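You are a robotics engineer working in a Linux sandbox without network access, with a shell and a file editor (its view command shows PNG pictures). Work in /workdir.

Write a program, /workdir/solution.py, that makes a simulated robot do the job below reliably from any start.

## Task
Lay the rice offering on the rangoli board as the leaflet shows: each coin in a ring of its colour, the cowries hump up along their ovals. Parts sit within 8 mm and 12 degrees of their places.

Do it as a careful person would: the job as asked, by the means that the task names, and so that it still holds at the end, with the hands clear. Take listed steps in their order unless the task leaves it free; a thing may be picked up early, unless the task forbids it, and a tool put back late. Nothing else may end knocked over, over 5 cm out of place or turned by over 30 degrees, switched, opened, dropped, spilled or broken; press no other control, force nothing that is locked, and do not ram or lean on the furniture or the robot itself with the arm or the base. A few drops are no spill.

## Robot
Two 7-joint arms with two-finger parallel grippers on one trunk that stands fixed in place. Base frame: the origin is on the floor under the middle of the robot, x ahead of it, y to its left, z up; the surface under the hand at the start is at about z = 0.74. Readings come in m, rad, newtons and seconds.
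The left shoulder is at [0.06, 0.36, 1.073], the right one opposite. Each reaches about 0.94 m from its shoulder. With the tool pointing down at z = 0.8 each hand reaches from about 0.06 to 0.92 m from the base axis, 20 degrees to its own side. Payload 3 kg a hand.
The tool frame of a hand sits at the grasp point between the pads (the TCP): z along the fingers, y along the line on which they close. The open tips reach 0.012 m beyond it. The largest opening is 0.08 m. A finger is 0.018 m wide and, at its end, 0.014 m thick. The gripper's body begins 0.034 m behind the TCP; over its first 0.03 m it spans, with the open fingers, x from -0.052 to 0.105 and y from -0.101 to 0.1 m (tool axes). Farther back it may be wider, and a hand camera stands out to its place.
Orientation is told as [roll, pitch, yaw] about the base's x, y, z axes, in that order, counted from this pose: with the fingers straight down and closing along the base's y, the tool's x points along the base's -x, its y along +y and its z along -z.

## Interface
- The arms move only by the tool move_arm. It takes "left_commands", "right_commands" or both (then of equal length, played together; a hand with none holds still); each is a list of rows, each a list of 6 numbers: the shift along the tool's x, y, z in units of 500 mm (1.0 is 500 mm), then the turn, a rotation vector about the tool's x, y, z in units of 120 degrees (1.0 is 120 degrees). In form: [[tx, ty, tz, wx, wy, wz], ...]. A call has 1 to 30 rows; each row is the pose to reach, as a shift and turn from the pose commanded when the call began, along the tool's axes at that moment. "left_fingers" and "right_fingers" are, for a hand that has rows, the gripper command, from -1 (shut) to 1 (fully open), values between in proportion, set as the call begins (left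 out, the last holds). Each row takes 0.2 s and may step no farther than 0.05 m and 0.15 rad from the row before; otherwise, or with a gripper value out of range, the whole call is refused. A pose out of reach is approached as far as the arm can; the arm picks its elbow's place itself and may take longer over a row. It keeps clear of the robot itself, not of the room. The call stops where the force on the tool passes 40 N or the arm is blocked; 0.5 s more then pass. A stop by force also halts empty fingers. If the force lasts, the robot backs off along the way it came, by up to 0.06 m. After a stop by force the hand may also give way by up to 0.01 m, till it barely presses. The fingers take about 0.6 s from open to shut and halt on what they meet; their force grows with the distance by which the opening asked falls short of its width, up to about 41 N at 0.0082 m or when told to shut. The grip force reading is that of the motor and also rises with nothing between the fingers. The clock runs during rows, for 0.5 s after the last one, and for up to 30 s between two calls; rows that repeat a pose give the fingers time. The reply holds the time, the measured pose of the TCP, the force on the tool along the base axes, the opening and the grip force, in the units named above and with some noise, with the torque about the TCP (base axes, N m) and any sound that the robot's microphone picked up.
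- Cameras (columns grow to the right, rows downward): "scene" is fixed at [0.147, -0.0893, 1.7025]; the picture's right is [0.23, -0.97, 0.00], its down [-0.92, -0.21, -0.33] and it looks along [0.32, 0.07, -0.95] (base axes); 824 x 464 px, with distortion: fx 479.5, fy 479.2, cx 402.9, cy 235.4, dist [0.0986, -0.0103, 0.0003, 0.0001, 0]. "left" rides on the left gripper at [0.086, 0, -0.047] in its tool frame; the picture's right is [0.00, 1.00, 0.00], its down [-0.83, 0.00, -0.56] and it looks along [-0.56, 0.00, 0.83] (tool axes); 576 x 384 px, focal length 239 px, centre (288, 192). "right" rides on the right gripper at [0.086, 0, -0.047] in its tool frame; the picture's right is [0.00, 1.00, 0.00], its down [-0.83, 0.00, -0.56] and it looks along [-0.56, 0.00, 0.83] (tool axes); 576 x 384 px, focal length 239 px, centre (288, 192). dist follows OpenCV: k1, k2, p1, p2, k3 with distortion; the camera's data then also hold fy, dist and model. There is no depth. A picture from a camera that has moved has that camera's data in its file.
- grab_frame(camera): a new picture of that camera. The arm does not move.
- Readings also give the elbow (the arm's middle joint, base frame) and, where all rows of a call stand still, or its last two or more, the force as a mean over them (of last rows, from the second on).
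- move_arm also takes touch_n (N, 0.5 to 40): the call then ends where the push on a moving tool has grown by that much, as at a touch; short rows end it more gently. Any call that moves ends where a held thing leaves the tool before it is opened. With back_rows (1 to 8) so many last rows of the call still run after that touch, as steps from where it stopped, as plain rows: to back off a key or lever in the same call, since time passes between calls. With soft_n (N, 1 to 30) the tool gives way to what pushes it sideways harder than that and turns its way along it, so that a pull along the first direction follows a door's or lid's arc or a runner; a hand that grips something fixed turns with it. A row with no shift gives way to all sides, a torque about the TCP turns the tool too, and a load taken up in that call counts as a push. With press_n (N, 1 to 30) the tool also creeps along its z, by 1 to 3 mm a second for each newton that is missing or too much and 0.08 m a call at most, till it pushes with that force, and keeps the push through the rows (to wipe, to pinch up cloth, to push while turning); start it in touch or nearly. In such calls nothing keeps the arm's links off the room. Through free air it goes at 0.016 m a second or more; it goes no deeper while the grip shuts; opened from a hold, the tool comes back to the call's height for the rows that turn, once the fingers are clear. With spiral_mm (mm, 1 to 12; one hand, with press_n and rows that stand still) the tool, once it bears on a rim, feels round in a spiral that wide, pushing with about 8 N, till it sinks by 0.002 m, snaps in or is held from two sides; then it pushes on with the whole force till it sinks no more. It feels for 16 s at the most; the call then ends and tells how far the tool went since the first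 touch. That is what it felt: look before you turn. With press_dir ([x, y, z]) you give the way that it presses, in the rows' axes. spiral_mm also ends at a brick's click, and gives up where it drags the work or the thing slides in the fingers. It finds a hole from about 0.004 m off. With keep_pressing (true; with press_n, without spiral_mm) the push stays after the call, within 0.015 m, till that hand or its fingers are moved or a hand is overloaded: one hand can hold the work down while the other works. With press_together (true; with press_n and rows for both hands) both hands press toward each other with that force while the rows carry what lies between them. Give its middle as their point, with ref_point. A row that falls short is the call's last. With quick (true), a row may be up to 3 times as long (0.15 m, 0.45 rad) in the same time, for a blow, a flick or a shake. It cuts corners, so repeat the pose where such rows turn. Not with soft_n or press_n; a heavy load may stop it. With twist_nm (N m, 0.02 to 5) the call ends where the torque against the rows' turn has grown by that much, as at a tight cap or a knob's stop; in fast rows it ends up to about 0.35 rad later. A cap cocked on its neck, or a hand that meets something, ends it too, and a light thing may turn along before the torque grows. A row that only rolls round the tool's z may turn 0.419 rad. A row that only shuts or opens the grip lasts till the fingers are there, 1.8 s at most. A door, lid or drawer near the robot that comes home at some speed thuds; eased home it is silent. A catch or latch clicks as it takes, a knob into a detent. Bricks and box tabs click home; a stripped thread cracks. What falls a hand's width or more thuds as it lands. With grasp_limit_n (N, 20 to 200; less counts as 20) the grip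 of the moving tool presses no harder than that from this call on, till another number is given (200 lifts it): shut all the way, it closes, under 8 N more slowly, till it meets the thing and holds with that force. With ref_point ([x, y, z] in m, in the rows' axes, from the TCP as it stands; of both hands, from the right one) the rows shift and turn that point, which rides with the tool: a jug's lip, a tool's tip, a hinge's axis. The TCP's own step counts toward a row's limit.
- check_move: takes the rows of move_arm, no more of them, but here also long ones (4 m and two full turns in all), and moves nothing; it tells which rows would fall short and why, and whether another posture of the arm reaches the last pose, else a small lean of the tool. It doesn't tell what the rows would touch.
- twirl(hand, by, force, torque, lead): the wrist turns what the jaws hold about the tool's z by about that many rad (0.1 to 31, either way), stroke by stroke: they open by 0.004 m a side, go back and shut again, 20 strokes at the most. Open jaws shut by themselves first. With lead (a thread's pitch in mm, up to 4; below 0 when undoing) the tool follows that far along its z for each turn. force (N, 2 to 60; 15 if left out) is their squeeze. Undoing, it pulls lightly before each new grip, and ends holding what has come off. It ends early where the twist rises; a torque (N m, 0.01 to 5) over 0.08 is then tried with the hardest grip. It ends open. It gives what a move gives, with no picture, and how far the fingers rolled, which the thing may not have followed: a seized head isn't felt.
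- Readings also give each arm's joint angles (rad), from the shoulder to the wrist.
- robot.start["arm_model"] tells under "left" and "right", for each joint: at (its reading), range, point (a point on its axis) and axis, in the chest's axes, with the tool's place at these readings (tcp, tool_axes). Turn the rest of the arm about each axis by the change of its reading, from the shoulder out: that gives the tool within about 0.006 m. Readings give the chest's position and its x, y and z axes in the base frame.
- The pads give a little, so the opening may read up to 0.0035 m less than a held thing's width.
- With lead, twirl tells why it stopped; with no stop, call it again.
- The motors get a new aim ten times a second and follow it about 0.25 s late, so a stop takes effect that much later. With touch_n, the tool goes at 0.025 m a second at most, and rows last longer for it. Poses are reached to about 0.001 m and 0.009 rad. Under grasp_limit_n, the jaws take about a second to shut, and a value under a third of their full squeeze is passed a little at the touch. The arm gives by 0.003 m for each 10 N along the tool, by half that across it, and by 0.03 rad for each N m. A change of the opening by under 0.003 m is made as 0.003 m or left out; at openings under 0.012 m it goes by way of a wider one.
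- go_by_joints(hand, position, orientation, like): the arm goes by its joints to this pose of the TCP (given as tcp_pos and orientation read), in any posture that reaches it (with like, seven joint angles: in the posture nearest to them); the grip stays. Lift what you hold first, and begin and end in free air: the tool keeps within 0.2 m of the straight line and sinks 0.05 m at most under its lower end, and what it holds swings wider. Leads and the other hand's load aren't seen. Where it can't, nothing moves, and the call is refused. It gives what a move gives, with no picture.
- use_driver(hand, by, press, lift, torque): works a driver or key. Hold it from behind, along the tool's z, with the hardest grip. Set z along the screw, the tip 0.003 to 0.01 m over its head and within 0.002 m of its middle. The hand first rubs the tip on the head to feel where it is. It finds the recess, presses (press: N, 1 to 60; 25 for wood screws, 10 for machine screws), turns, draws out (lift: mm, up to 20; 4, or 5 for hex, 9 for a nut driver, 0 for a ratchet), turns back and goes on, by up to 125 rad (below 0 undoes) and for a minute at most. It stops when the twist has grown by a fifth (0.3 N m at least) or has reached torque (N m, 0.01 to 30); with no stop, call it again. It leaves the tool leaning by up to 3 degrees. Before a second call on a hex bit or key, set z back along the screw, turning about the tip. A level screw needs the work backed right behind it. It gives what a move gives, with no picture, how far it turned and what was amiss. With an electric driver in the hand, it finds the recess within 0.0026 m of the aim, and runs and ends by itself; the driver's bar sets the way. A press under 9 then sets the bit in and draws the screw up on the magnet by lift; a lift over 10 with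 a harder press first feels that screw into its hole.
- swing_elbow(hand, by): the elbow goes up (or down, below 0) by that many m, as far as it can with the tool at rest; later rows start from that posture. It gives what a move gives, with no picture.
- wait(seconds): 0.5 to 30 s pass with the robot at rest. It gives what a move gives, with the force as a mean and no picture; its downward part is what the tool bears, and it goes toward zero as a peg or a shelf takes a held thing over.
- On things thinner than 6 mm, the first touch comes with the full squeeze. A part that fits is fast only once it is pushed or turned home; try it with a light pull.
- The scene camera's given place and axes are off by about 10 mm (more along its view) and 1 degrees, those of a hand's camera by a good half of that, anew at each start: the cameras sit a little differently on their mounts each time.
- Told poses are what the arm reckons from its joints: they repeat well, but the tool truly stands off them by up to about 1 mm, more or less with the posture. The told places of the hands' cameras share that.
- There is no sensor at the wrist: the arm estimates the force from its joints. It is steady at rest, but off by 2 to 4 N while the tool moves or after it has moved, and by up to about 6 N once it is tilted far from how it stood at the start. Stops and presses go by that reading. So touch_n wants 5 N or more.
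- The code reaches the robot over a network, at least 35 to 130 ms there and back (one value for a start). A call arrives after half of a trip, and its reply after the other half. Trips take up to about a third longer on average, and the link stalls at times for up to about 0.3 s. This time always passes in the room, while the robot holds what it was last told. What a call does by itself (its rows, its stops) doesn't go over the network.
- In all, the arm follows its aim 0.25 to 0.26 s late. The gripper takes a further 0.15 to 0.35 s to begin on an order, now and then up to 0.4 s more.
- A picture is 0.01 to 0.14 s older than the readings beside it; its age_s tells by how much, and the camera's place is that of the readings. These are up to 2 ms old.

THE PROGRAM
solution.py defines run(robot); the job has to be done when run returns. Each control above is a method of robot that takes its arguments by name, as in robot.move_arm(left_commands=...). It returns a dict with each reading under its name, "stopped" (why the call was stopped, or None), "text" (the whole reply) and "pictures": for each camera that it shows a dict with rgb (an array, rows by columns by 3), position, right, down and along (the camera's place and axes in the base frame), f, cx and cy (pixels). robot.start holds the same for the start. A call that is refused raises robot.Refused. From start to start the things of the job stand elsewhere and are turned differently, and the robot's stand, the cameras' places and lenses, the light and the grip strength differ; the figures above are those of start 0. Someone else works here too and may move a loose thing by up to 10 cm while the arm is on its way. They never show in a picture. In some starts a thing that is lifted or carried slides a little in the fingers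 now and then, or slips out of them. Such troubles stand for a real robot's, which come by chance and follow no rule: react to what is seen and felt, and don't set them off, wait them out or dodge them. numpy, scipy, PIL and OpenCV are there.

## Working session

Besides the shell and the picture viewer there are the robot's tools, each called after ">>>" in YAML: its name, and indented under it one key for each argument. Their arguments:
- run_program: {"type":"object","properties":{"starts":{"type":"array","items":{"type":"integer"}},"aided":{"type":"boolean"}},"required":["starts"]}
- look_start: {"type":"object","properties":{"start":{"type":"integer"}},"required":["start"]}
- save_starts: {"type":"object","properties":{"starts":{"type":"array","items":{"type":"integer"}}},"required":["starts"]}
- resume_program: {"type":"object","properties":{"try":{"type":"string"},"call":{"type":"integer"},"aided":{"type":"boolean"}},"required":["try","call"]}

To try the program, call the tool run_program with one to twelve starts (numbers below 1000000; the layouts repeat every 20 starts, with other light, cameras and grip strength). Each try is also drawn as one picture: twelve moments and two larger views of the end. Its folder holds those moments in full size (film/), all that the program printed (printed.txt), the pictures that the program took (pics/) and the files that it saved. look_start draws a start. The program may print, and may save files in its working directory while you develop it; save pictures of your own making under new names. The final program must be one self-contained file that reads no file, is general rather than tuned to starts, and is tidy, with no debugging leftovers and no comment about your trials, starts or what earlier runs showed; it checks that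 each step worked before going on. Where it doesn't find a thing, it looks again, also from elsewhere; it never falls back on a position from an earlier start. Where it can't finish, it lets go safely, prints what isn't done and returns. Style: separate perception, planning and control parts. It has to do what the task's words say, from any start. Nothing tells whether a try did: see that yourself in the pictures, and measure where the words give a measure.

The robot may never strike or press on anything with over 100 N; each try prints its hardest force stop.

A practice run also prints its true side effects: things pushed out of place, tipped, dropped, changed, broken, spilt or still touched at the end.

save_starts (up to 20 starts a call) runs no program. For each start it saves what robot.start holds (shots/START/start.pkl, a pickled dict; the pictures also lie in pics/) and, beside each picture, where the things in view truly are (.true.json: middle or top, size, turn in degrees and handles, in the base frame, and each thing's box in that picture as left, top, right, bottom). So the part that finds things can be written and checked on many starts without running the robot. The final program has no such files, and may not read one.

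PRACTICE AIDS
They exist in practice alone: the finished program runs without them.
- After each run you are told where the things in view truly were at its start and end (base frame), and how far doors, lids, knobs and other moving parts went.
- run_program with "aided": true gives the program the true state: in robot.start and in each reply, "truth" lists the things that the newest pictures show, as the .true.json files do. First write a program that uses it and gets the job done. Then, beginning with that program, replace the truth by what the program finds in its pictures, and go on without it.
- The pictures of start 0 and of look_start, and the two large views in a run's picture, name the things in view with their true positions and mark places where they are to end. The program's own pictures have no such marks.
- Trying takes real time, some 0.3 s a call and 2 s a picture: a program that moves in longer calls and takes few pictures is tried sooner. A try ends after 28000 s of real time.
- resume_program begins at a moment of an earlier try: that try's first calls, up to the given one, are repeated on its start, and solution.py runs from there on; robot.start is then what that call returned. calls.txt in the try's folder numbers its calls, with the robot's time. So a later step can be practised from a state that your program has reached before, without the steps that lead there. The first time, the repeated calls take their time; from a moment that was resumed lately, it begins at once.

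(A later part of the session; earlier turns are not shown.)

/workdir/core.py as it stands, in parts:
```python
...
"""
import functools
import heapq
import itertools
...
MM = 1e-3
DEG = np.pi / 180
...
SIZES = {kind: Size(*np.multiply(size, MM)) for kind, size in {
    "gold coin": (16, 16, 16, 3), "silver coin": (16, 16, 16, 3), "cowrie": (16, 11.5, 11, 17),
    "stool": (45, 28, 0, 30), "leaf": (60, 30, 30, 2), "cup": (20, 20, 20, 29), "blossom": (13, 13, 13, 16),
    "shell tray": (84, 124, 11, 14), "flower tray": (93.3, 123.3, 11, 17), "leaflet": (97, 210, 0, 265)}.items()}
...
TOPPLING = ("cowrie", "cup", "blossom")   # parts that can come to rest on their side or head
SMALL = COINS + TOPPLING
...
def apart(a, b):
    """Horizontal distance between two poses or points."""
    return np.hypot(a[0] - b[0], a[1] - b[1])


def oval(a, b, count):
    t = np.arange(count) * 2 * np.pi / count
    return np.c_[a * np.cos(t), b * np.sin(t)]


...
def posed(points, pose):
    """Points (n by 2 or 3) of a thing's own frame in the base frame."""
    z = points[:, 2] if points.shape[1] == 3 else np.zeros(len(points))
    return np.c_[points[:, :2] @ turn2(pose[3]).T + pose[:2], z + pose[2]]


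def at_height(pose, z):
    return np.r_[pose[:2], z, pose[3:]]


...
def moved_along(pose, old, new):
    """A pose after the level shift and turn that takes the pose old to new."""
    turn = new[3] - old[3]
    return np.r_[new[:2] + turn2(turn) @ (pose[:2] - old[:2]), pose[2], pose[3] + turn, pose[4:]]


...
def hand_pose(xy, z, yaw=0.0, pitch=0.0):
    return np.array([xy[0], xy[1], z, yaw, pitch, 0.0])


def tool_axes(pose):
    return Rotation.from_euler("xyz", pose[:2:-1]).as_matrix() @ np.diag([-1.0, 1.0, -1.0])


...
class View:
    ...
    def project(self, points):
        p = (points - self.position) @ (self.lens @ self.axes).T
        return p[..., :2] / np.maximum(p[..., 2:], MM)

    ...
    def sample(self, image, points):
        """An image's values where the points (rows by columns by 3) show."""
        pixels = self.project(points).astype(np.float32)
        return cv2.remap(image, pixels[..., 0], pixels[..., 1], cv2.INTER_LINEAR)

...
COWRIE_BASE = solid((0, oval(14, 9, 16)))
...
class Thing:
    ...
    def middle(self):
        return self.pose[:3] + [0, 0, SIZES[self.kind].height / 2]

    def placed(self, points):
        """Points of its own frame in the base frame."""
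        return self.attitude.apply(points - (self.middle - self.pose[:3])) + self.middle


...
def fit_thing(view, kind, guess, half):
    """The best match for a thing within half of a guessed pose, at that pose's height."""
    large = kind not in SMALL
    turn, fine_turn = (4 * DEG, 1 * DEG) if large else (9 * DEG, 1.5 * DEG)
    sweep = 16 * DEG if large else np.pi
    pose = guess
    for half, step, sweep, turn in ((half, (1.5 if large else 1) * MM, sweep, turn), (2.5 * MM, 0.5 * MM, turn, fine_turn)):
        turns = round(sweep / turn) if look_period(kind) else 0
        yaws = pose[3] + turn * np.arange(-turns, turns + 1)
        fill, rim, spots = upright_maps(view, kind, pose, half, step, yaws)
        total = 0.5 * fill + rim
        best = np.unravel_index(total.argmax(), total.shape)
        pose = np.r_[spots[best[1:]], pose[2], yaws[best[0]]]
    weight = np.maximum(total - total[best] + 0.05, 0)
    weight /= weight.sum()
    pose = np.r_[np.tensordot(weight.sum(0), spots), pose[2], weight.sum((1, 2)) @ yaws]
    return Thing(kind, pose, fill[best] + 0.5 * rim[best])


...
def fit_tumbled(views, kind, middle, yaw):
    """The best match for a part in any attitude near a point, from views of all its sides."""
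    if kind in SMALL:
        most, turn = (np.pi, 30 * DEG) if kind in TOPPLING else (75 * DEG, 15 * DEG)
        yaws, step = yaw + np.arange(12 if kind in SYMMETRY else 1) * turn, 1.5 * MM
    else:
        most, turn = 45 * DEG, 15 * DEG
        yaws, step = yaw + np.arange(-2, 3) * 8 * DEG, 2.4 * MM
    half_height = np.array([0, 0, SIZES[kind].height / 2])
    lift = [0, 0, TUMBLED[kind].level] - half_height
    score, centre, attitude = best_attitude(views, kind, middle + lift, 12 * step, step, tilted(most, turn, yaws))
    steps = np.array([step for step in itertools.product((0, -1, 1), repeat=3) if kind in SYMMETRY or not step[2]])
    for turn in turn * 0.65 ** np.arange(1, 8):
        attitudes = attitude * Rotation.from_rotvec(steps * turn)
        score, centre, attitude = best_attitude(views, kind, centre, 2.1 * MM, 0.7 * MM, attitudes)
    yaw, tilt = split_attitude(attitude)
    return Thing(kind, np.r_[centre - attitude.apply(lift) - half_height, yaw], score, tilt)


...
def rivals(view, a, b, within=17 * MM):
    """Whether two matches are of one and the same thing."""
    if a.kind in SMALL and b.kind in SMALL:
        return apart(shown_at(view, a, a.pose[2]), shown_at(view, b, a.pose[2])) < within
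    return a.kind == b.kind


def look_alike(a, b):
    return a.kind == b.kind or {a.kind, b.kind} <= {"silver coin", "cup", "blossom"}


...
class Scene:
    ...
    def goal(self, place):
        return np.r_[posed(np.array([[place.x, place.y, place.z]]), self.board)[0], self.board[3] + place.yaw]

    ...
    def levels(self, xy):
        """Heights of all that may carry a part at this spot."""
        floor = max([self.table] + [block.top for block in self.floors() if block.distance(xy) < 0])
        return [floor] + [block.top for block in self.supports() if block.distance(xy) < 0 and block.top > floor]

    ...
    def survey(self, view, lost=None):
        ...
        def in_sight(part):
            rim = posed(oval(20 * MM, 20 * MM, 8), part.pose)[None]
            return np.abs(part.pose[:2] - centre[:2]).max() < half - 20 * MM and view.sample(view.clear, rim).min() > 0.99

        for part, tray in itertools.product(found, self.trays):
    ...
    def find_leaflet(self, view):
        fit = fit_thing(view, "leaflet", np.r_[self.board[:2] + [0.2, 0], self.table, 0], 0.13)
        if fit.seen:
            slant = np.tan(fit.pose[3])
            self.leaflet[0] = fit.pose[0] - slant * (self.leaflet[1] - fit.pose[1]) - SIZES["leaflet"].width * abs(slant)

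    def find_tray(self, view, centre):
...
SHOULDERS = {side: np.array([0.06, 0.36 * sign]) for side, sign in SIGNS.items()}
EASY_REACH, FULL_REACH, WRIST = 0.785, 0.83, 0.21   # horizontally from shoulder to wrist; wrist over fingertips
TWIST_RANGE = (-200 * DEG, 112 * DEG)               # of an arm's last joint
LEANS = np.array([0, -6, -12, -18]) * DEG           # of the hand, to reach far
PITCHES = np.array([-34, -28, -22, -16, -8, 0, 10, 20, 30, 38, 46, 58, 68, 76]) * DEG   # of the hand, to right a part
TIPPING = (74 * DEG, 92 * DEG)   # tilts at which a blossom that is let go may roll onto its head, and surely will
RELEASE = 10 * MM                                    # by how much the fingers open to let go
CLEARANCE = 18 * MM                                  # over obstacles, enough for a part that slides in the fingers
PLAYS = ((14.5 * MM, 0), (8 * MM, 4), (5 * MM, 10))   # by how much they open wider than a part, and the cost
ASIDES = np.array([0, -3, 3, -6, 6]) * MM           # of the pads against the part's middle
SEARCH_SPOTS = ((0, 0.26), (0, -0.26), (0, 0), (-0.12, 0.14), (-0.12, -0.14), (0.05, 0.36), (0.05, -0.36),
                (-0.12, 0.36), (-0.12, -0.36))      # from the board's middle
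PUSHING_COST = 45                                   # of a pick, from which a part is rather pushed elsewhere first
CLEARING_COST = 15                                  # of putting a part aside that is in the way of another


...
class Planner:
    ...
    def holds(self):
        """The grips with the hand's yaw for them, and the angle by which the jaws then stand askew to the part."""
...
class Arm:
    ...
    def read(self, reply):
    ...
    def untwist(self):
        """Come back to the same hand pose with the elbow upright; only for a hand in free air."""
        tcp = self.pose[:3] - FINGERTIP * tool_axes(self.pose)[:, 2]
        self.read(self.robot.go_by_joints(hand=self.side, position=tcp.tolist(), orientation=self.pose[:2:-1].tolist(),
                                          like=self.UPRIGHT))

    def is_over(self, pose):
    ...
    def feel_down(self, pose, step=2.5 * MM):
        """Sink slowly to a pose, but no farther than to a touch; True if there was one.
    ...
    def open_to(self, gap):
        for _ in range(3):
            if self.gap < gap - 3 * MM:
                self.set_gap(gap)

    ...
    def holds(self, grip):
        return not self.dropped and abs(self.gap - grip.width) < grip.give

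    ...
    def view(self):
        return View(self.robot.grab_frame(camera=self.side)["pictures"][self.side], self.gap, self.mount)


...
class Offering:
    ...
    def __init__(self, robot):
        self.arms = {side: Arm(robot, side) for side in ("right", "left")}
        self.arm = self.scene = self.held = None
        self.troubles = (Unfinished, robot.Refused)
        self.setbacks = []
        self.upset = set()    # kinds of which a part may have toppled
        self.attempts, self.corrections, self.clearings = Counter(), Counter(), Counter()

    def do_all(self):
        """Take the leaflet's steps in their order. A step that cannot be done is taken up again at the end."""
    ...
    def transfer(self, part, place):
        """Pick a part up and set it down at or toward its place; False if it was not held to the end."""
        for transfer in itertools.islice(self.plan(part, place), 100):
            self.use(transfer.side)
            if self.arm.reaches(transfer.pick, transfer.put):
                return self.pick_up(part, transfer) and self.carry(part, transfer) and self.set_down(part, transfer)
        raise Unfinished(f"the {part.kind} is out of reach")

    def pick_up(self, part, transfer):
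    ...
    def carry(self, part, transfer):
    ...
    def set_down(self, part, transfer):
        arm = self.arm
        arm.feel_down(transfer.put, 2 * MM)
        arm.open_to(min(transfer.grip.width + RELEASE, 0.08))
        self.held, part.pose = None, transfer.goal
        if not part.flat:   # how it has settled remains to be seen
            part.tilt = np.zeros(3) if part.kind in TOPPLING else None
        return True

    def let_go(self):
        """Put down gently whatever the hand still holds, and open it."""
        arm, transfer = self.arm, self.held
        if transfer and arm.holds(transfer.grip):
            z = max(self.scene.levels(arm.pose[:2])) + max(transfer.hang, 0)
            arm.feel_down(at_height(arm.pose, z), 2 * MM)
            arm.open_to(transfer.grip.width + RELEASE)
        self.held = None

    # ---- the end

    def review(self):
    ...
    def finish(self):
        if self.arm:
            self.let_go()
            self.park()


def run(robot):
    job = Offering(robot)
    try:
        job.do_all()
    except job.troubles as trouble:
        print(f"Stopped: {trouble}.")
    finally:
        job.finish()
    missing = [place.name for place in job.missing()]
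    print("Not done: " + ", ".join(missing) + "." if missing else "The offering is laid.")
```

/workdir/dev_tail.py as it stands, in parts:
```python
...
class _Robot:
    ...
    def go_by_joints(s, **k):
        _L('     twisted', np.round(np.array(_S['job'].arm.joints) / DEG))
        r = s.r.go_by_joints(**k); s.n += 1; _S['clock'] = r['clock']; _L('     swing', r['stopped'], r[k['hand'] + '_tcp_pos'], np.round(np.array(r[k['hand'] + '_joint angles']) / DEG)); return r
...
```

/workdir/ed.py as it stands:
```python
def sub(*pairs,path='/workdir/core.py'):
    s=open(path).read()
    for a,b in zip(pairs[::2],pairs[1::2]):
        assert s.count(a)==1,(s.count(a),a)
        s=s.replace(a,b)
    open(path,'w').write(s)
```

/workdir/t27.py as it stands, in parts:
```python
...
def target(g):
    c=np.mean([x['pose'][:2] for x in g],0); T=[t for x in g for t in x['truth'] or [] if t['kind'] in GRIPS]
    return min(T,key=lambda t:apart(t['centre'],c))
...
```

```bash
cd /workdir; ls runs/038_start81; grep -n -i "stop\|force" runs/038_start81/log.txt | head -20; tail -8 runs/038_start81/printed.txt; cat dev_tail.py | head -150
```

```text
calls.txt
film
film.png
log.txt
meta.pkl
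pics
printed.txt
solution.py
19: 406      stop : the force on the tool changed by as much z767.3 F [-0.2, -0.4, 0.8]
The offering is laid.


# ================= DEV ONLY
import sys as _sys, pickle as _pk, time as _tm, traceback as _tb
_log = None; _meta = []; _T = {}; _S = dict(clock=0)
_KIND = {'gold': 'gold coin', 'silver': 'silver coin', 'cowrie': 'cowrie', 'stool': 'stool', 'betel': 'leaf', 'cup': 'cup', 'blossom': 'blossom', 'board': 'board', 'shell tray': 'shell tray', 'flower tray': 'flower tray', 'leaflet': 'leaflet'}
def _L(*a): print('%4d' % _S['clock'], *a, file=_log); _log.flush()
def _p(p): return '(%.1f %.1f %.1f %.0f%s)' % (*(np.array(p[:3]) * 1e3), p[3] / DEG, ' lean%.0f' % (p[4] / DEG) if len(p) > 4 and abs(p[4]) > .03 else '')
def _truth(kind, p):
    T = [t for t in _S.get('truth') or [] if t['kind'] == kind]
    if not T: return ''
    t = min(T, key=lambda t: apart(t['centre'], p)); e = (np.array(p[:2]) - t['centre'][:2]) * 1e3
    y = ' dyaw %.0f' % (wrap(p[3] - t['yaw'] * DEG, SYMMETRY.get(kind, np.pi)) / DEG) if kind in SYMMETRY or kind in TRAYS + ('board',) else ''
    return '| err %.1f %.1f z%.0f%s%s' % (*e, t['foot_top_z'][0] * 1e3, y, ' TILT %d' % t['tilt'] if t['tilt'] > 8 else '')
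class _Robot:
    def __init__(s, r): s.r = r; s.start = r.start; s.Refused = r.Refused; s.n = 0
    def move_arm(s, **k):
        r = s.r.move_arm(**k); s.n += 1; _S['clock'] = r['clock']; h = 'left' if 'left_commands' in k else 'right'
        if r['stopped']: _L('     stop', r['stopped'][-400:][:130].split('hand)')[-1][:42], 'z%.1f' % (r[h + '_tcp_pos'][2] * 1e3 - 12), 'F', r[h + '_contact_force'])
        for l in r['text'].split('\n'):
            if 'out of reach' in l or 'clear of' in l: _L('     note', l[:220])
        return r
    def go_by_joints(s, **k):
        _L('     twisted', np.round(np.array(_S['job'].arm.joints) / DEG))
        r = s.r.go_by_joints(**k); s.n += 1; _S['clock'] = r['clock']; _L('     swing', r['stopped'], r[k['hand'] + '_tcp_pos'], np.round(np.array(r[k['hand'] + '_joint angles']) / DEG)); return r
    def check_move(s, **k):
        r = s.r.check_move(**k); s.n += 1
        if 'every row is in reach' not in r['text']: _L('     unreach', r['text'][:200].replace('\n', '|'))
        return r
    def grab_frame(s, camera):
        r = s.r.grab_frame(camera=camera); s.n += 1; t = r.get('truth'); t = t['things'] if isinstance(t, dict) else t
        for x in t or []: x['kind'] = ([v for k, v in _KIND.items() if k in x['name']] + ['other'])[0]
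        _S['truth'] = t; j = _S['job']; a = j.arms[camera]
        _meta.append(dict(call=s.n, hand=camera, truth=t, joints=a.joints, gap=a.gap, pose=a.pose.copy(), mount=a.mount.copy(), white=a.white, tag=[f.name for f in _tb.extract_stack() if f.name not in ('look', 'view', 'grab_frame', 'w')][-1], board=None if j.scene is None else j.scene.board.copy(), fits=[]))
        return r
def _wrap(owner, name, after=None, before=None):
    f = getattr(owner, name) if not isinstance(owner, dict) else owner[name]
    def w(*a, **k):
        if before: before(*a, **k)
        r = f(*a, **k)
        if after: after(r, *a, **k)
        return r
    if isinstance(owner, dict): owner[name] = w
    else: setattr(owner, name, w)
def _fit(r, view, kind, guess, half):
    if half > 8 * MM:
        _meta[-1]['fits'].append((kind, guess.copy(), half, r.pose.copy(), r.score))
        _L('   fit %s #%d %s %s %.2f%s' % (_meta[-1]['tag'], _meta[-1]['call'], kind, _p(r.pose), r.score, '' if r.seen else ' UNSEEN'), _truth(kind, r.pose))
_wrap(globals(), 'fit_thing', _fit)
_wrap(globals(), 'triangulate', lambda r, *a: _L('   tri z %.1f mismatch %.1f' % (r[0] * 1e3, r[1] * 1e3)))
_wrap(globals(), 'fit_board', lambda r, v, b, *a: _meta[-1]['tag'] in ('carry', 'check', 'review') and _L('   board share %.2f shift %.1f' % (r[1], apart(r[0], b) * 1e3)))
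_wrap(Scene, 'survey', lambda r, s, v, *a: _L(' SURVEY #%d' % _meta[-1]['call'], *['%s%s%.2f%s;' % (p.kind[:6] + '*' * (not p.flat), _p(p.pose), p.score, _truth(p.kind, p.pose)) for p in s.trays + s.loose]))
_wrap(Offering, '__init__', lambda r, j, rb: _S.update(job=j))
_wrap(Offering, 'lay', before=lambda j, p: _L('==', p.name, _p(j.scene.goal(p))))
_wrap(Offering, 'calibrate_camera', lambda r, j: _L('CAL', r, 'leaflet', np.round(j.scene.leaflet * 1e3), j.arm.side, _p(j.scene.board), _truth('board', j.scene.board), np.round(j.arm.mount[:3] * 1e3)))
_wrap(Offering, 'inspect', lambda r, j, p, t: _L('  inspect', r, _p(p.pose), _truth(p.kind, p.pose)))
_wrap(Scene, 'identify', lambda r, s, v, p: _L('  examine #%d' % _meta[-1]['call'], p.kind, 'NONE' if r is None else '%s tilt %.0f @%.0f %.2f %s' % (_p(r.pose), np.linalg.norm(r.tilt) / DEG, np.arctan2(r.tilt[1], r.tilt[0]) / DEG, r.score, _truth(r.kind, r.pose))))
_wrap(Offering, 'pick_up', lambda r, j, p, t: _L('  pick', r or 'FAILED', _p(j.arm.pose), 'gap %.1f %.1fN' % (j.arm.gap * 1e3, j.arm.squeeze)),
      lambda j, p, t: _L('  plan', t.side, _p(t.pick), _p(t.put), 'open %.0f cost %.1f' % (t.opening * 1e3, t.cost), 'touchdown' * bool(t.touch_down)))
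_wrap(Offering, 'carry', lambda r, j, p, t: _L('  carry', r or 'LOST', _p(j.arm.pose), 'gap %.1f %.1fN' % (j.arm.gap * 1e3, j.arm.squeeze)))
_wrap(Offering, 'set_down', lambda r, j, p, t: _L('  put', _p(j.arm.pose), 'gap %.1f' % (j.arm.gap * 1e3)))
_wrap(Offering, 'accept', lambda r, j, p, pl: (r or apart(p.pose, j.scene.goal(pl)) < .02) and _L('  accept' if r else '  REJECT', np.round(misfit(p.kind, p.pose, j.scene.goal(pl)) / [MM, DEG], 1)))
_wrap(Arm, 'set_gap', lambda r, a, gap, limit=20, rows=1: rows > 1 and _L('     ask %.1f (%d) -> %.1f %.1fN' % (gap * 1e3, limit, a.gap * 1e3, a.squeeze)))
_wrap(Arm, 'follow', lambda r, a, way, *x, **k: r and np.linalg.norm(a.pose[:3] - way[-1][:3]) > .004 and _L('     short', _p(way[-1]), _p(a.pose)))
_run = run
def run(robot):
    global _log
    _log = open('log.txt', 'w'); t0 = _tm.process_time(); rb = _Robot(robot)
    try: _run(rb)
    except Exception: _L(_tb.format_exc()); print('CRASH', _tb.format_exc()[-300:])
    _L('END calls', rb.n, 'cpu %.0f' % (_tm.process_time() - t0), 'missing', [p.name for p in _S['job'].missing()])
    _pk.dump(_meta, open('meta.pkl', 'wb'))
_wrap(globals(), 'blocker_of', lambda r, *a: r and _L('  BLOCKER', r.kind, _p(r.pose)))
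_wrap(globals(), 'push_for', lambda r, *a: r is not None and _L('  PUSH', _p(r[0]), _p(r[1])))
_wrap(Arm, 'move', lambda r, a, pose, *x, **k: 'touch_n' in k and _L('     pushed', r, _p(a.pose)))
```

```bash
cd /workdir; cut -c1-200 runs/038_start81/log.txt | head -60; grep -n -i "stop\|49" runs/038_start81/calls.txt | head; wc -l runs/038_start81/calls.txt; head -3 runs/038_start81/calls.txt; sed -n 912,930p core.py; cat resume_tail.py | head -40
```

```text
 257    fit calibrate_camera #11 leaflet (737.0 -15.9 740.0 -0) 0.57 
 257  SURVEY #11 flower(493.9 -298.1 740.0 90)1.13| err -1.1 0.9 z740 dyaw 0; cup(416.9 -251.0 745.0 90)1.38| err -0.1 1.0 z745; silver(432.7 -99.8 760.0 0)1.27| err 0.7 2.2 z760; leaf(490.8 -296.6 75
 257 CAL True leaflet [736. -28.] right (541.5 -23.6 760.0 -100) | err 0.5 1.4 z740 dyaw -1 [4. 2. 1.]
 282    fit calibrate_camera #20 leaflet (735.0 -12.5 740.0 0) 0.61 
 282  SURVEY #20 flower(493.9 -298.1 740.0 90)1.13| err -1.1 0.9 z740 dyaw 0; shell (530.3 232.3 740.0 90)1.26| err -1.7 -0.7 z740 dyaw 0; cowrie(451.8 204.1 745.0 265)1.07| err -1.2 0.1 z745 dyaw 1; 
 282 CAL True leaflet [735. -28.] left (540.5 -24.6 760.0 -99) | err -0.5 0.4 z740 dyaw -0 [-0.  1. -1.]
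 282 == far cowrie (638.8 -41.0 760.0 -99)
 294    fit inspect #22 cowrie (557.6 196.3 745.0 270) 1.13 | err -0.4 -0.7 z745 dyaw 0
 295    fit inspect #24 cowrie (571.0 181.0 745.0 434) 0.15 UNSEEN | err 65.0 -15.0 z745 dyaw -16
 295   inspect False (557.6 196.3 745.0 270) | err 51.6 0.3 z745 dyaw 0
 313   examine #33 cowrie NONE
 324  SURVEY #35 flower(493.9 -298.1 740.0 90)1.13| err -1.1 0.9 z740 dyaw 0; shell (530.3 232.3 740.0 90)1.26| err -1.7 -0.7 z740 dyaw 0; cowrie(451.7 204.3 745.0 265)1.05| err -1.3 0.3 z745 dyaw 1; 
 324 == far cowrie (638.8 -41.0 760.0 -99)
 344   examine #43 cowrie (644.3 116.2 741.1 -64) tilt 125 @-118 1.56 | err -0.7 0.2 z728 dyaw -84 TILT 127
 344   plan left (644.5 120.4 741.3 -67) (551.9 32.9 770.9 -99 lean46) open 45 cost 75.7 
 397   pick True (644.2 120.0 742.0 -67) gap 21.7 17.9N
 403    board share 0.85 shift 0.8
 403   carry True (552.2 32.9 789.6 -100 lean46) gap 21.4 17.2N
 406      stop : the force on the tool changed by as much z767.3 F [-0.2, -0.4, 0.8]
 409   put (551.8 32.9 770.9 -100 lean46) gap 40.3
 411    board share 0.83 shift 0.5
 411    fit check #59 cowrie (541.8 31.6 760.0 -156) 0.40 UNSEEN | err 0.8 -2.4 z752 dyaw 6 TILT 154
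 411 == far cowrie (638.8 -41.0 760.0 -99)
 430   examine #68 cowrie (540.3 33.1 760.1 -52) tilt 152 @-109 1.34 | err -0.7 -0.9 z752 dyaw -70 TILT 154
 430   plan left (544.1 33.0 766.1 11 lean-22) (553.3 46.8 772.4 81 lean68) open 38 cost 50.3 
 471   pick True (544.9 32.8 766.1 11 lean-22) gap 20.5 17.6N
 480    board share 0.81 shift 0.3
 480   carry True (553.1 47.7 808.0 81 lean68) gap 20.5 17.8N
 486   put (553.6 46.4 772.7 81 lean68) gap 31.3
 489    board share 0.84 shift 0.4
 489    fit check #81 cowrie (560.8 63.8 760.0 -94) 0.74 | err -3.2 -5.2 z760 dyaw 32
 489 == far cowrie (638.8 -41.0 760.0 -99)
 505   examine #89 cowrie (563.1 69.0 761.0 54) tilt 4 @-101 1.60 | err -0.9 0.0 z760 dyaw 0
 505   plan left (563.1 69.0 761.5 -126) (638.8 -41.0 761.5 -99) open 36 cost 2.0 
 532   pick True (563.1 69.2 761.3 -126) gap 21.1 19.7N
 536    board share 0.64 shift 1.0
 536   carry True (638.4 -41.3 778.9 -100) gap 21.1 20.2N
 540   put (638.9 -41.0 762.1 -100) gap 31.0
 543    board share 0.76 shift 0.7
 543    fit check #101 cowrie (638.6 -40.5 760.0 77) 1.18 | err -0.4 -0.5 z760 dyaw -3
 543   accept [0.5 3.2]
 548    board share 0.86 shift 0.6
 548    fit review #103 gold coin (648.6 52.0 760.0 -99) 1.13 | err -0.4 0.0 z760
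 548    fit review #103 gold coin (463.0 83.6 760.0 -99) 1.17 | err -1.0 0.6 z760
 548    fit review #103 silver coin (617.4 -133.7 760.0 -99) 1.11 | err 0.4 -0.7 z760
 548    fit review #103 silver coin (431.6 -102.4 760.0 -99) 1.23 | err -0.4 -0.4 z760
 548    fit review #103 cowrie (637.3 -40.4 760.0 -281) 1.11 | err -1.7 -0.4 z760 dyaw -1
 548 == cowrie on the silver side (524.1 -122.8 760.0 -9)
 564   examine #111 cowrie (504.3 195.6 746.7 93) tilt 5 @-45 1.39 | err -1.7 -0.4 z745 dyaw 3
 564   plan left (504.3 195.6 746.5 -87) (524.1 -122.8 761.5 -9) open 36 cost 5.0 
 593   pick True (505.2 195.5 747.1 -88) gap 21.1 17.1N
 599    board share 0.72 shift 0.2
 599   carry True (523.4 -121.9 779.6 -10) gap 21.1 17.6N
 604   put (524.5 -123.5 761.0 -9) gap 31.0
 607    board share 0.82 shift 0.4
 607    fit check #124 cowrie (523.3 -123.3 760.0 168) 1.10 | err -0.7 0.7 z760 dyaw -1
 607   accept [1.  2.2]
 607 == cowrie on the gold side (556.9 73.7 760.0 -9)
 622   examine #132 cowrie (451.7 204.3 746.0 -95) tilt 2 @130 1.44 | err -1.3 0.3 z745 dyaw 1
 622   plan left (451.7 204.3 746.5 -95) (556.9 73.7 761.5 -9) open 36 cost 5.1 
49:49 104.1 s move_arm
127:127 249.3 s move_arm
128:128 249.4 s grab_frame
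149:149 305.1 s move_arm
203:203 493.7 s move_arm
204:204 493.7 s grab_frame
205:205 497.6 s move_arm
206:206 497.7 s grab_frame
249:249 614.7 s grab_frame
288 runs/038_start81/calls.txt
1 3.0 s move_arm
2 4.8 s move_arm
3 4.8 s grab_frame
            return np.linalg.norm(spots - shown_at(view, part, z), axis=2) < max(SIZES[kind].length, 17 * MM)

        for part in self.parts():
            scores[near(part)] -= 9 if part.kind == kind else 0.35 * (part not in self.loose and kind in SMALL)
        doubted = sum(near(doubt) for doubt in self.doubts if doubt.kind == kind)
        best = np.unravel_index(np.argmax((scores > look.least) * (scores - 0.3 * doubted)), scores.shape)
        pose = np.r_[spots[best], z - LOOKS[kind].level, yaws[best]]
        if scores[best] > look.least and self.on_table(view, pose):
            self.loose.append(Thing(kind, self.settle(view, kind, pose), scores[best] - 0.5, np.zeros(3)))
            if self.loose[-1] not in self.credible(kind):
                self.loose.pop()

    def on_table(self, view, pose):
        """Whether a spot lies neither on the leaflet nor beyond the table's near edge, where all is grey."""
        around = oval(30 * MM, 30 * MM, 24)
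        nearer = view.sample(view.colour, posed(around[around[:, 0] < 0], np.r_[pose[:3], 0])[None])[0]
        inside = pose[0] > self.board[0] - BOARD_HALF or any(block.distance(pose[:2]) < 0 for block in self.floors())
        return not self.leaflet_height(pose[:2]) and (inside or np.mean(np.abs(nearer[:, 0]) > 0.15) > 0.6)



def _felt(j): j.scene.board[2] = .76; return True
Offering.feel_board = _felt
def _known(r, j):
    sc = j.scene; T = {}
    for x in _meta:
        for t in x['truth'] or []: T[t['kind'], round(t['centre'][0], 2), round(t['centre'][1], 2)] = t
    T = list(T.values())
    for pl in LEAFLET_STEPS:
        g = sc.goal(pl)
        if any(t['kind'] == pl.kind and apart(t['centre'], g) < .008 for t in T):
            sc.laid[pl] = Thing(pl.kind, g, 1.); sc.loose = [p for p in sc.loose if apart(p.pose, g) > .02]
    sc.rests = [b for b in sc.rests if any(t['kind'] in RESTS and apart(t['centre'], b.pose) < .015 and t['tilt'] < 3 and t['centre'][2] > .752 for t in T)]
    _S['n0'] = len(sc.laid); _S['first'] = _missing(j)[_S['from']:]
_S['from'] = 0
_missing = Offering.missing
_wrap(Offering, 'get_bearings', _known)
def _few(j):
    if j.scene is None or 'n0' not in _S: return _missing(j)
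    if _S.get('gave'): return []
    m = _missing(j); stack = any(p.kind == 'stool' for p in j.scene.laid)
    m = [p for p in m if not stack or p in LEAFLET_STEPS[8:]]
    if m: _S.setdefault('kind', m[0].kind)
    return [p for p in m if p.kind == _S['kind']]
Offering.missing = _few
Offering.ATTEMPTS = 7
_wrap(Offering, 'let_go', before=lambda j: _sys._getframe(2).f_code.co_name == 'do_all' and _S.update(gave=True))
```

```bash
cd /workdir; ls -d runs/*start81 runs/*start121 runs/*start67; grep -H "limit\|force on the tool passed\|40 N" runs/*/log.txt | cut -c1-200 | head -30; grep -h "stop " runs/0[23]*/log.txt | sed 's/ z[0-9].*//; s/^ *[0-9]* *//' | sort | uniq -c
```

```text
runs/020_start67
runs/022_start81
runs/023_start81
runs/034_start121
runs/035_start121
runs/038_start81
runs/017_start40/log.txt:   STOP [0.4617 0.1189 0.7723] the force on the tool passed its limit at 114
runs/017_start40/log.txt:   STOP [0.4606 0.1195 0.7722] the force on the tool passed its limit at 119
runs/017_start40/log.txt:   STOP [0.4609 0.118  0.7721] the force on the tool passed its limit at 40 
runs/017_start40/log.txt:   STOP [0.4604 0.1202 0.7727] the force on the tool passed its limit at 56 
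runs/017_start40/log.txt:   STOP [0.4607 0.1203 0.7729] the force on the tool passed its limit at 40 
runs/017_start40/log.txt:   STOP [0.461  0.1201 0.7721] the force on the tool passed its limit at 104
runs/017_start40/log.txt:   STOP [ 0.333  -0.2332  0.7595]  the force on the tool passed its limit at 48
runs/017_start41/log.txt:   STOP [ 0.3388 -0.2025  0.7654]  the force on the tool passed its limit at 40
runs/017_start41/log.txt:   STOP [ 0.3388 -0.2018  0.7655]  the force on the tool passed its limit at 40
runs/017_start43/log.txt:   STOP [0.4228 0.0564 0.7854] the force on the tool passed its limit at 44 
runs/017_start43/log.txt:   STOP [0.4208 0.0573 0.7851] the force on the tool passed its limit at 40 
runs/017_start44/log.txt:   STOP [0.4277 0.1726 0.773 ] the force on the tool passed its limit at 94 
runs/017_start44/log.txt:   STOP [0.4283 0.1737 0.7725] the force on the tool passed its limit at 95 
runs/017_start44/log.txt:   STOP [0.4287 0.1737 0.773 ] the force on the tool passed its limit at 46 
runs/017_start44/log.txt:   STOP [0.4291 0.1718 0.7727] the force on the tool passed its limit at 62 
runs/017_start48/log.txt:   STOP [0.5164 0.2217 0.7654] the force on the tool passed its limit at 40 
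runs/017_start55/log.txt:   STOP [0.384  0.1523 0.7657] the force on the tool passed its limit at 40 
runs/017_start59/log.txt:   STOP [ 0.4758 -0.2244  0.7815]  the force on the tool passed its limit at 40
runs/020_start67/log.txt:  17      stop : the force on the tool passed its limit a z760.6 F [-1.7, 0.5, 1.2]
runs/022_start81/log.txt:  18      stop : the force on the tool passed its limit a z760.3 F [0.3, 0.3, -0.4]
runs/031_start115/log.txt:1678      stop : the force on the tool passed its limit a z760.4 F [1.6, -2.1, 1.5]
runs/034_start121/log.txt:  29      stop : the force on the tool passed its limit a z760.2 F [-0.1, -0.7, 0.5]
runs/035_start121/log.txt:  29      stop : the force on the tool passed its limit a z760.4 F [1.1, 0.0, 0.6]
     16 stop : the arm was blocked (forearm on somethin
    561 stop : the force on the tool changed by as much
      5 stop : the force on the tool passed its limit a
     88 stop : the held thing left the tool; the comman
```

```bash
cd /workdir; for r in 020_start67 022_start81 034_start121 035_start121; do echo $r; head -4 runs/$r/log.txt | cut -c1-120; head -12 runs/$r/calls.txt | tr '\n' ';'; echo; done; for r in 027_start100 027_start101 027_start102 034_start123; do echo $r; head -4 runs/$r/log.txt | cut -c1-120; head -12 runs/$r/calls.txt | tr '\n' ';'; echo; done
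```

```text
020_start67
  17      stop : the force on the tool passed its limit a z760.6 F [-1.7, 0.5, 1.2]
  19      stop : the force on the tool changed by as much z760.7 F [-1.2, 0.9, 0.6]
  33  SURVEY #17 flower(485.0 -292.0 740.7 86)1.25| err -3.0 -2.0 z740 dyaw 0; cup(412.0 -238.9 745.7 86)1.28| err -1.0 
  33 CAL right (495.2 -33.2 760.7 -93) | err -0.8 -2.2 z740 dyaw 0 [-2. -6. 13.]
1 2.4 s move_arm;2 4.6 s move_arm;3 4.6 s grab_frame;4 6.9 s move_arm;5 11.9 s move_arm;6 16.9 s move_arm;7 17.9 s move_arm;8 19.3 s move_arm;9 20.7 s move_arm;10 22.2 s move_arm;11 22.3 s grab_frame;12 25.7 s move_arm;
022_start81
  18      stop : the force on the tool passed its limit a z760.3 F [0.3, 0.3, -0.4]
  20      stop : the force on the tool changed by as much z760.3 F [-0.1, 0.0, -1.0]
  34    fit calibrate_camera #16 leaflet (735.9 -13.2 740.3 -0) 0.58 
  34  SURVEY #16 flower(494.1 -298.2 740.3 91)1.13| err -0.9 0.8 z740 dyaw 1; cup(416.9 -251.1 745.3 91)1.41| err -0.1 0
1 3.0 s move_arm;2 4.8 s move_arm;3 4.8 s grab_frame;4 7.1 s move_arm;5 13.7 s move_arm;6 18.8 s move_arm;7 20.0 s move_arm;8 21.4 s move_arm;9 23.0 s move_arm;10 23.1 s grab_frame;11 26.5 s move_arm;12 26.6 s grab_frame;
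034_start121
  27      stop : the force on the tool changed by as much z760.2 F [1.1, -0.7, 1.8]
  29      stop : the force on the tool passed its limit a z760.2 F [-0.1, -0.7, 0.5]
  43    fit calibrate_camera #18 leaflet (734.8 -18.3 740.2 -0) 0.54 
  43  SURVEY #18 flower(493.5 -300.4 740.2 91)1.24| err -1.5 -0.4 z740 dyaw 1; cup(415.8 -253.4 745.2 91)1.36| err -0.2 
1 2.6 s move_arm;2 4.1 s move_arm;3 4.2 s grab_frame;4 6.4 s move_arm;5 13.0 s move_arm;6 19.6 s move_arm;7 26.1 s move_arm;8 27.7 s move_arm;9 29.3 s move_arm;10 30.6 s move_arm;11 32.2 s move_arm;12 32.3 s grab_frame;
035_start121
  27      stop : the force on the tool changed by as much z760.2 F [1.8, -0.6, 1.4]
  29      stop : the force on the tool passed its limit a z760.4 F [1.1, 0.0, 0.6]
  43    fit calibrate_camera #18 leaflet (734.9 -15.3 740.4 -0) 0.53 
  43  SURVEY #18 flower(494.2 -300.2 740.4 91)1.25| err -0.8 -0.2 z740 dyaw 1; cup(416.2 -253.4 745.4 91)1.32| err 0.2 -
1 2.6 s move_arm;2 4.1 s move_arm;3 4.2 s grab_frame;4 6.5 s move_arm;5 13.0 s move_arm;6 19.6 s move_arm;7 26.1 s move_arm;8 27.8 s move_arm;9 29.1 s move_arm;10 30.5 s move_arm;11 32.1 s move_arm;12 32.1 s grab_frame;
027_start100
  29      stop : the force on the tool changed by as much z760.5 F [0.7, -1.3, 1.5]
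  31      stop : the force on the tool changed by as much z760.5 F [0.2, -1.0, 1.6]
  46    fit calibrate_camera #18 leaflet (739.9 -24.4 740.5 5) 0.72 
  46  SURVEY #18 flower(506.3 -293.2 740.5 93)1.15| err -1.7 -1.2 z740 dyaw 0; cup(426.4 -249.1 745.5 93)1.42| err -0.6 
1 3.0 s move_arm;2 5.1 s move_arm;3 5.2 s grab_frame;4 7.7 s move_arm;5 14.4 s move_arm;6 21.0 s move_arm;7 27.6 s move_arm;8 29.6 s move_arm;9 31.2 s move_arm;10 32.7 s move_arm;11 34.5 s move_arm;12 34.6 s grab_frame;
027_start101
  28      stop : the force on the tool changed by as much z760.4 F [1.1, -0.2, -0.1]
  30      stop : the force on the tool changed by as much z760.4 F [-2.9, -1.6, 9.3]
  44    fit calibrate_camera #18 leaflet (734.2 -12.6 740.4 -0) 0.56 
  44  SURVEY #18 flower(494.0 -298.7 740.4 91)1.20| err -1.0 0.3 z740 dyaw 1; cup(416.0 -252.1 745.4 91)1.32| err -1.0 -
1 2.2 s move_arm;2 4.1 s move_arm;3 4.2 s grab_frame;4 6.5 s move_arm;5 13.1 s move_arm;6 19.6 s move_arm;7 26.2 s move_arm;8 28.6 s move_arm;9 30.1 s move_arm;10 31.5 s move_arm;11 33.1 s move_arm;12 33.2 s grab_frame;
027_start102
  28      stop : the force on the tool changed by as much z759.9 F [0.8, -2.1, 1.7]
  30      stop : the force on the tool changed by as much z760.0 F [0.9, -2.0, 0.7]
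  44    fit calibrate_camera #18 leaflet (658.0 -33.7 740.0 0) 0.67 
  44  SURVEY #18 flower(471.6 -269.4 740.0 77)1.30| err -1.4 -1.4 z740 dyaw 0; cup(407.1 -205.2 745.0 77)1.35| err -0.9 
1 2.8 s move_arm;2 4.5 s move_arm;3 4.5 s grab_frame;4 6.8 s move_arm;5 13.4 s move_arm;6 19.9 s move_arm;7 26.5 s move_arm;8 28.4 s move_arm;9 30.0 s move_arm;10 31.4 s move_arm;11 33.0 s move_arm;12 33.0 s grab_frame;
034_start123
  28      stop : the force on the tool changed by as much z760.3 F [0.1, 0.2, 0.6]
  29      stop : the force on the tool changed by as much z760.3 F [0.2, 0.1, 0.6]
  44    fit calibrate_camera #18 leaflet (662.1 62.3 740.3 -2) 0.70 
  44  SURVEY #18 flower(454.7 -188.6 740.3 84)1.17| err -1.3 -0.6 z740 dyaw -1; cup(382.0 -133.5 745.3 84)1.35| err -1.0
1 1.4 s move_arm;2 3.4 s move_arm;3 3.6 s grab_frame;4 6.3 s move_arm;5 13.0 s move_arm;6 19.6 s move_arm;7 26.2 s move_arm;8 28.2 s move_arm;9 29.7 s move_arm;10 31.1 s move_arm;11 32.7 s move_arm;12 32.9 s grab_frame;
```

```bash
cd /workdir; cp core.py v/core_039.py; awk 'length>120{print FILENAME":"NR": "$0}' core.py; python -m pyflakes core.py 2>&1 | head -3; cat ed.py mk.sh; python - <<'E'
import ast,re,collections
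src=open('core.py').read(); t=ast.parse(src)
names=[]
for n in ast.walk(t):
    if isinstance(n,(ast.FunctionDef,ast.ClassDef)): names.append(n.name)
    if isinstance(n,ast.Name) and isinstance(n.ctx,ast.Store) and n.id.isupper(): names.append(n.id)
    if isinstance(n,ast.AnnAssign): names.append(n.target.id)
for n in sorted(set(names)):
    if len(re.findall(r'\b'+n+r'\b',src))<2: print('unused',n)
for f in ast.walk(t):
    if isinstance(f,ast.FunctionDef):
        st={n.id for n in ast.walk(f) if isinstance(n,ast.Name) and isinstance(n.ctx,ast.Store)}|{a.arg for a in f.args.args}
        ld={n.id for n in ast.walk(f) if isinstance(n,ast.Name) and isinstance(n.ctx,ast.Load)}
        u=st-ld-{'_','self'}
        if u: print(f.name,u)
for k in ['gold','glare','brass','bronze','cream','ivory','shell','tray','table','magenta','leaf','petal','silver','rice','paper']: print(k,src.count('"%s"'%k),end='; ')
E
```

```text
core.py:240:             cv2.fillConvexPoly(mask, cv2.convexHull(np.round(self.project(points) * 16).astype(np.int32)), value, shift=4)
core.py:467:     "cowrie": Look(COWRIE_BODY, 8 * MM, ("shell", "cream"), GROUNDS + ("petal", "silver"), 1.0, COWRIE_BASE, ("ivory",)),
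core.py:618:     for half, step, sweep, turn in ((half, (1.5 if large else 1) * MM, sweep, turn), (2.5 * MM, 0.5 * MM, turn, fine_turn)):
core.py:845:             return np.abs(part.pose[:2] - centre[:2]).max() < half - 20 * MM and view.sample(view.clear, rim).min() > 0.99
core.py:859:             self.leaflet[0] = fit.pose[0] - slant * (self.leaflet[1] - fit.pose[1]) - SIZES["leaflet"].width * abs(slant)
core.py:872:         if apart(tray.pose, known.pose) > 10 * MM and fit_thing(view, known.kind, known.pose, 6 * MM).score < tray.score - 0.2:
core.py:896:             laid = any(rivals(view, fit, part, (17 if look_alike(fit, part) else 7) * MM) for part in self.laid.values())
core.py:903:         return fit.score + 0.25 * any(part.kind == fit.kind and apart(part.pose, fit.pose) < 8 * MM for part in self.loose)
core.py:1124:             centre, axes = part.placed(np.array([grip.shift, 0, grip.level])), tool_axes(hand_pose((0, 0), 0, yaw, pitch))
core.py:1144:             choices.append((cost + 6 * rise / slack, rise) if rise < slack else (cost + 20 + 15 * (rise - slack) / MM, slack))
core.py:1203:             ends = [(cost + (tilt / (6 * DEG)) ** 2 + 0.5 * abs(pick[3] + turn - easy), hand_pose(goal, goal[2], pick[3] + turn, pitch))
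core.py:1766:             transfer.put, transfer.goal = (moved_along(pose, board, scene.board) for pose in (transfer.put, transfer.goal))
python3.13: No module named pyflakes
def sub(*pairs,path='/workdir/core.py'):
    s=open(path).read()
    for a,b in zip(pairs[::2],pairs[1::2]):
        assert s.count(a)==1,(s.count(a),a)
        s=s.replace(a,b)
    open(path,'w').write(s)
#!/bin/bash
cd /workdir; cat core.py dev_tail.py $1 > solution.py; python -c "import solution"
unused __iter__
gold 5; glare 5; brass 10; bronze 2; cream 2; ivory 2; shell 9; tray 6; table 5; magenta 4; leaf 20; petal 10; silver 8; rice 8; paper 2; 
```

```bash
cd /workdir; python - <<'E'
from ed import sub
sub(
'''            cv2.fillConvexPoly(mask, cv2.convexHull(np.round(self.project(points) * 16).astype(np.int32)), value, shift=4)
''','''            corners = np.round(self.project(points) * 16).astype(np.int32)
            cv2.fillConvexPoly(mask, cv2.convexHull(corners), value, shift=4)
''',
'''GROUNDS + ("petal", "silver"), 1.0, COWRIE_BASE, ("ivory",)),''','''GROUNDS + ("petal", "silver"), 1.0,
                   COWRIE_BASE, ("ivory",)),''',
'''    large = kind not in SMALL
    turn, fine_turn = (4 * DEG, 1 * DEG) if large else (9 * DEG, 1.5 * DEG)
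    sweep = 16 * DEG if large else np.pi
    pose = guess
    for half, step, sweep, turn in ((half, (1.5 if large else 1) * MM, sweep, turn), (2.5 * MM, 0.5 * MM, turn, fine_turn)):
''','''    if kind in SMALL:
        passes = ((half, 1 * MM, np.pi, 9 * DEG), (2.5 * MM, 0.5 * MM, 9 * DEG, 1.5 * DEG))
    else:
        passes = ((half, 1.5 * MM, 16 * DEG, 4 * DEG), (2.5 * MM, 0.5 * MM, 4 * DEG, 1 * DEG))
    pose = guess
    for half, step, sweep, turn in passes:
''',
'''            rim = posed(oval(20 * MM, 20 * MM, 8), part.pose)[None]
            return np.abs(part.pose[:2] - centre[:2]).max() < half - 20 * MM and view.sample(view.clear, rim).min() > 0.99
''','''            rim = posed(oval(20 * MM, 20 * MM, 8), part.pose)
            return np.abs(rim[:, :2] - centre[:2]).max() < half and view.sample(view.clear, rim[None]).min() > 0.99
''',
'''            slant = np.tan(fit.pose[3])
            self.leaflet[0] = fit.pose[0] - slant * (self.leaflet[1] - fit.pose[1]) - SIZES["leaflet"].width * abs(slant)
''','''            x, y, slant = *fit.pose[:2], np.tan(fit.pose[3])
            self.leaflet[0] = x - slant * (self.leaflet[1] - y) - SIZES["leaflet"].width * abs(slant)
''',
'''        if apart(tray.pose, known.pose) > 10 * MM and fit_thing(view, known.kind, known.pose, 6 * MM).score < tray.score - 0.2:
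''','''        elsewhere = apart(tray.pose, known.pose) > 10 * MM
        if elsewhere and fit_thing(view, known.kind, known.pose, 6 * MM).score < tray.score - 0.2:
''',
'''            laid = any(rivals(view, fit, part, (17 if look_alike(fit, part) else 7) * MM) for part in self.laid.values())
''','''            laid = any(rivals(view, fit, part, 17 * MM if look_alike(fit, part) else 7 * MM)
                       for part in self.laid.values())
''',
'''        return fit.score + 0.25 * any(part.kind == fit.kind and apart(part.pose, fit.pose) < 8 * MM for part in self.loose)
''','''        known = any(part.kind == fit.kind and apart(part.pose, fit.pose) < 8 * MM for part in self.loose)
        return fit.score + 0.25 * known
''',
'''            centre, axes = part.placed(np.array([grip.shift, 0, grip.level])), tool_axes(hand_pose((0, 0), 0, yaw, pitch))
''','''            centre = part.placed(np.array([grip.shift, 0, grip.level]))
            axes = tool_axes(hand_pose(centre, centre[2], yaw, pitch))
''',
'''            choices.append((cost + 6 * rise / slack, rise) if rise < slack else (cost + 20 + 15 * (rise - slack) / MM, slack))
''','''            cost += 6 * rise / slack if rise < slack else 20 + 15 * (rise - slack) / MM
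            choices.append((cost, min(rise, slack)))
''',
'''            ends = [(cost + (tilt / (6 * DEG)) ** 2 + 0.5 * abs(pick[3] + turn - easy), hand_pose(goal, goal[2], pick[3] + turn, pitch))
''','''            ends = [(cost + (tilt / (6 * DEG)) ** 2 + 0.5 * abs(pick[3] + turn - easy),
                     hand_pose(goal, goal[2], pick[3] + turn, pitch))
''',
'''            transfer.put, transfer.goal = (moved_along(pose, board, scene.board) for pose in (transfer.put, transfer.goal))
''','''            transfer.put = moved_along(transfer.put, board, scene.board)
            transfer.goal = moved_along(transfer.goal, board, scene.board)
''',
# constants
'''EASY_REACH, FULL_REACH, WRIST = 0.785, 0.83, 0.21   # horizontally from shoulder to wrist; wrist over fingertips
TWIST_RANGE = (-200 * DEG, 112 * DEG)               # of an arm's last joint
LEANS = np.array([0, -6, -12, -18]) * DEG           # of the hand, to reach far
PITCHES = np.array([-34, -28, -22, -16, -8, 0, 10, 20, 30, 38, 46, 58, 68, 76]) * DEG   # of the hand, to right a part
TIPPING = (74 * DEG, 92 * DEG)   # tilts at which a blossom that is let go may roll onto its head, and surely will
RELEASE = 10 * MM                                    # by how much the fingers open to let go
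CLEARANCE = 18 * MM                                  # over obstacles, enough for a part that slides in the fingers
PLAYS = ((14.5 * MM, 0), (8 * MM, 4), (5 * MM, 10))   # by how much they open wider than a part, and the cost
ASIDES = np.array([0, -3, 3, -6, 6]) * MM           # of the pads against the part's middle
SEARCH_SPOTS = ((0, 0.26), (0, -0.26), (0, 0), (-0.12, 0.14), (-0.12, -0.14), (0.05, 0.36), (0.05, -0.36),
                (-0.12, 0.36), (-0.12, -0.36))      # from the board's middle
PUSHING_COST = 45                                   # of a pick, from which a part is rather pushed elsewhere first
CLEARING_COST = 15                                  # of putting a part aside that is in the way of another
''','''EASY_REACH, FULL_REACH = 0.785, 0.83                  # horizontally from shoulder to wrist
WRIST = 0.21                                          # its distance from the fingertips
TWIST_RANGE = (-200 * DEG, 112 * DEG)                 # of an arm's last joint
LEANS = np.array([0, -6, -12, -18]) * DEG             # of the hand, to reach far
PLAYS = ((14.5 * MM, 0), (8 * MM, 4), (5 * MM, 10))   # by how much the fingers open wider than a part, and the cost
ASIDES = np.array([0, -3, 3, -6, 6]) * MM             # of the pads against the part's middle
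RELEASE = 10 * MM                                     # by how much the fingers open to let go
CLEARANCE = 18 * MM                                   # over obstacles, enough for a part that slides in the fingers
PUSHING_COST = 45                                     # of a pick, from which a part is rather pushed elsewhere first
CLEARING_COST = 15                                    # of putting a part aside that is in the way of another
# Pitches of the hand with which a part is turned upright.
PITCHES = np.array([-34, -28, -22, -16, -8, 0, 10, 20, 30, 38, 46, 58, 68, 76]) * DEG
# Tilts at which a blossom that is let go may roll onto its head, and surely will.
TIPPING = (74 * DEG, 92 * DEG)
# Where a missing part is looked for, from the board's middle.
SEARCH_SPOTS = ((0, 0.26), (0, -0.26), (0, 0), (-0.12, 0.14), (-0.12, -0.14), (0.05, 0.36), (0.05, -0.36),
                (-0.12, 0.36), (-0.12, -0.36))
''',
'''                return self.pick_up(part, transfer) and self.carry(part, transfer) and self.set_down(part, transfer)
''','''                held = self.pick_up(part, transfer) and self.carry(part, transfer)
                if held:
                    self.set_down(part, transfer)
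                return held
''',
'''        arm.open_to(min(transfer.grip.width + RELEASE, 0.08))
        self.held, part.pose = None, transfer.goal
        if not part.flat:   # how it has settled remains to be seen
            part.tilt = np.zeros(3) if part.kind in TOPPLING else None
        return True
''','''        arm.open_to(transfer.grip.width + RELEASE)
        self.held, part.pose = None, transfer.goal
        if not part.flat:   # how it has settled remains to be seen
            part.tilt = np.zeros(3) if part.kind in TOPPLING else None
''',
'''        if transfer and arm.holds(transfer.grip):
            z = max(self.scene.levels(arm.pose[:2])) + max(transfer.hang, 0)
            arm.feel_down(at_height(arm.pose, z), 2 * MM)
            arm.open_to(transfer.grip.width + RELEASE)
''','''        if transfer and not arm.dropped and arm.gap > 2 * MM:
            z = max(self.scene.levels(arm.pose[:2])) + max(transfer.hang, 0)
            arm.feel_down(at_height(arm.pose, z), 2 * MM)
            arm.open_to(arm.gap + RELEASE)
''',
'''        self.read(self.robot.go_by_joints(hand=self.side, position=tcp.tolist(), orientation=self.pose[:2:-1].tolist(),
                                          like=self.UPRIGHT))
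''','''        with contextlib.suppress(self.robot.Refused):   # then it goes on as it stands
            self.read(self.robot.go_by_joints(hand=self.side, position=tcp.tolist(),
                                              orientation=self.pose[:2:-1].tolist(), like=self.UPRIGHT))
''',
'''import functools
''','''import contextlib
import functools
''',
'''        self.troubles = (Unfinished, robot.Refused)
''','''        self.troubles = (Unfinished, robot.Refused, ValueError, cv2.error)   # the last two: a picture of no use
''',
'''    try:
        job.do_all()
    except job.troubles as trouble:
        print(f"Stopped: {trouble}.")
    finally:
        job.finish()
''','''    for stage in (job.do_all, job.finish):
        try:
            stage()
        except job.troubles as trouble:
            print(f"Stopped: {trouble}.")
''',
)
E
awk 'length>120{print FILENAME":"NR": "$0}' core.py; ./mk.sh; cat ev.py | head -60
```

```text
"""summary of dev runs: last true pose of each part against its place, and unusual events"""
import sys,glob,pickle,re,numpy as np
from core import *
for d in sorted(sum([glob.glob('/workdir/runs/%s_*'%a) for a in sys.argv[1:]],[])):
    L=open(d+'/log.txt').read().split('\n'); o=''
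    try:
        m=pickle.load(open(d+'/meta.pkl','rb')); T=m[-1]['truth']
        if T:
            B=[t for t in T if t['kind']=='board'][0]; sc=Scene(np.r_[B['centre'][:2],.76,B['yaw']*DEG],None); worst=[]
            for pl in LEAFLET_STEPS:
                g=sc.goal(pl); X=[t for t in T if t['kind']==pl.kind]
                if not X: worst.append((99,0,0,pl.name)); continue
                t=min(X,key=lambda t:apart(t['centre'],g)); e=misfit(pl.kind,np.r_[t['centre'][:2],g[2],t['yaw']*DEG],g)/[MM,DEG]; worst.append((*e,t['tilt'],pl.name))
            o='max %.1fmm (%s) %.1fdeg tilt %.0f'%(max(worst)[0],max(worst)[3],max(w[1] for w in worst),max(w[2] for w in worst))
    except Exception as e: o='no meta '+repr(e)
    ev=[l.split()[0]+':'+k for l in L for k in('FAILED','LOST','UNSEEN','REJECT','inspect False','TILT','unreach','short','Traceback','passed its limit','touchdown','swing','note') if k in l and not(k=='TILT' and 'SURVEY' in l)]
    print(d.split('/')[-1],o,'|',L[-2][:90] if len(L)>1 else '','|',' '.join(ev[:24]))
```

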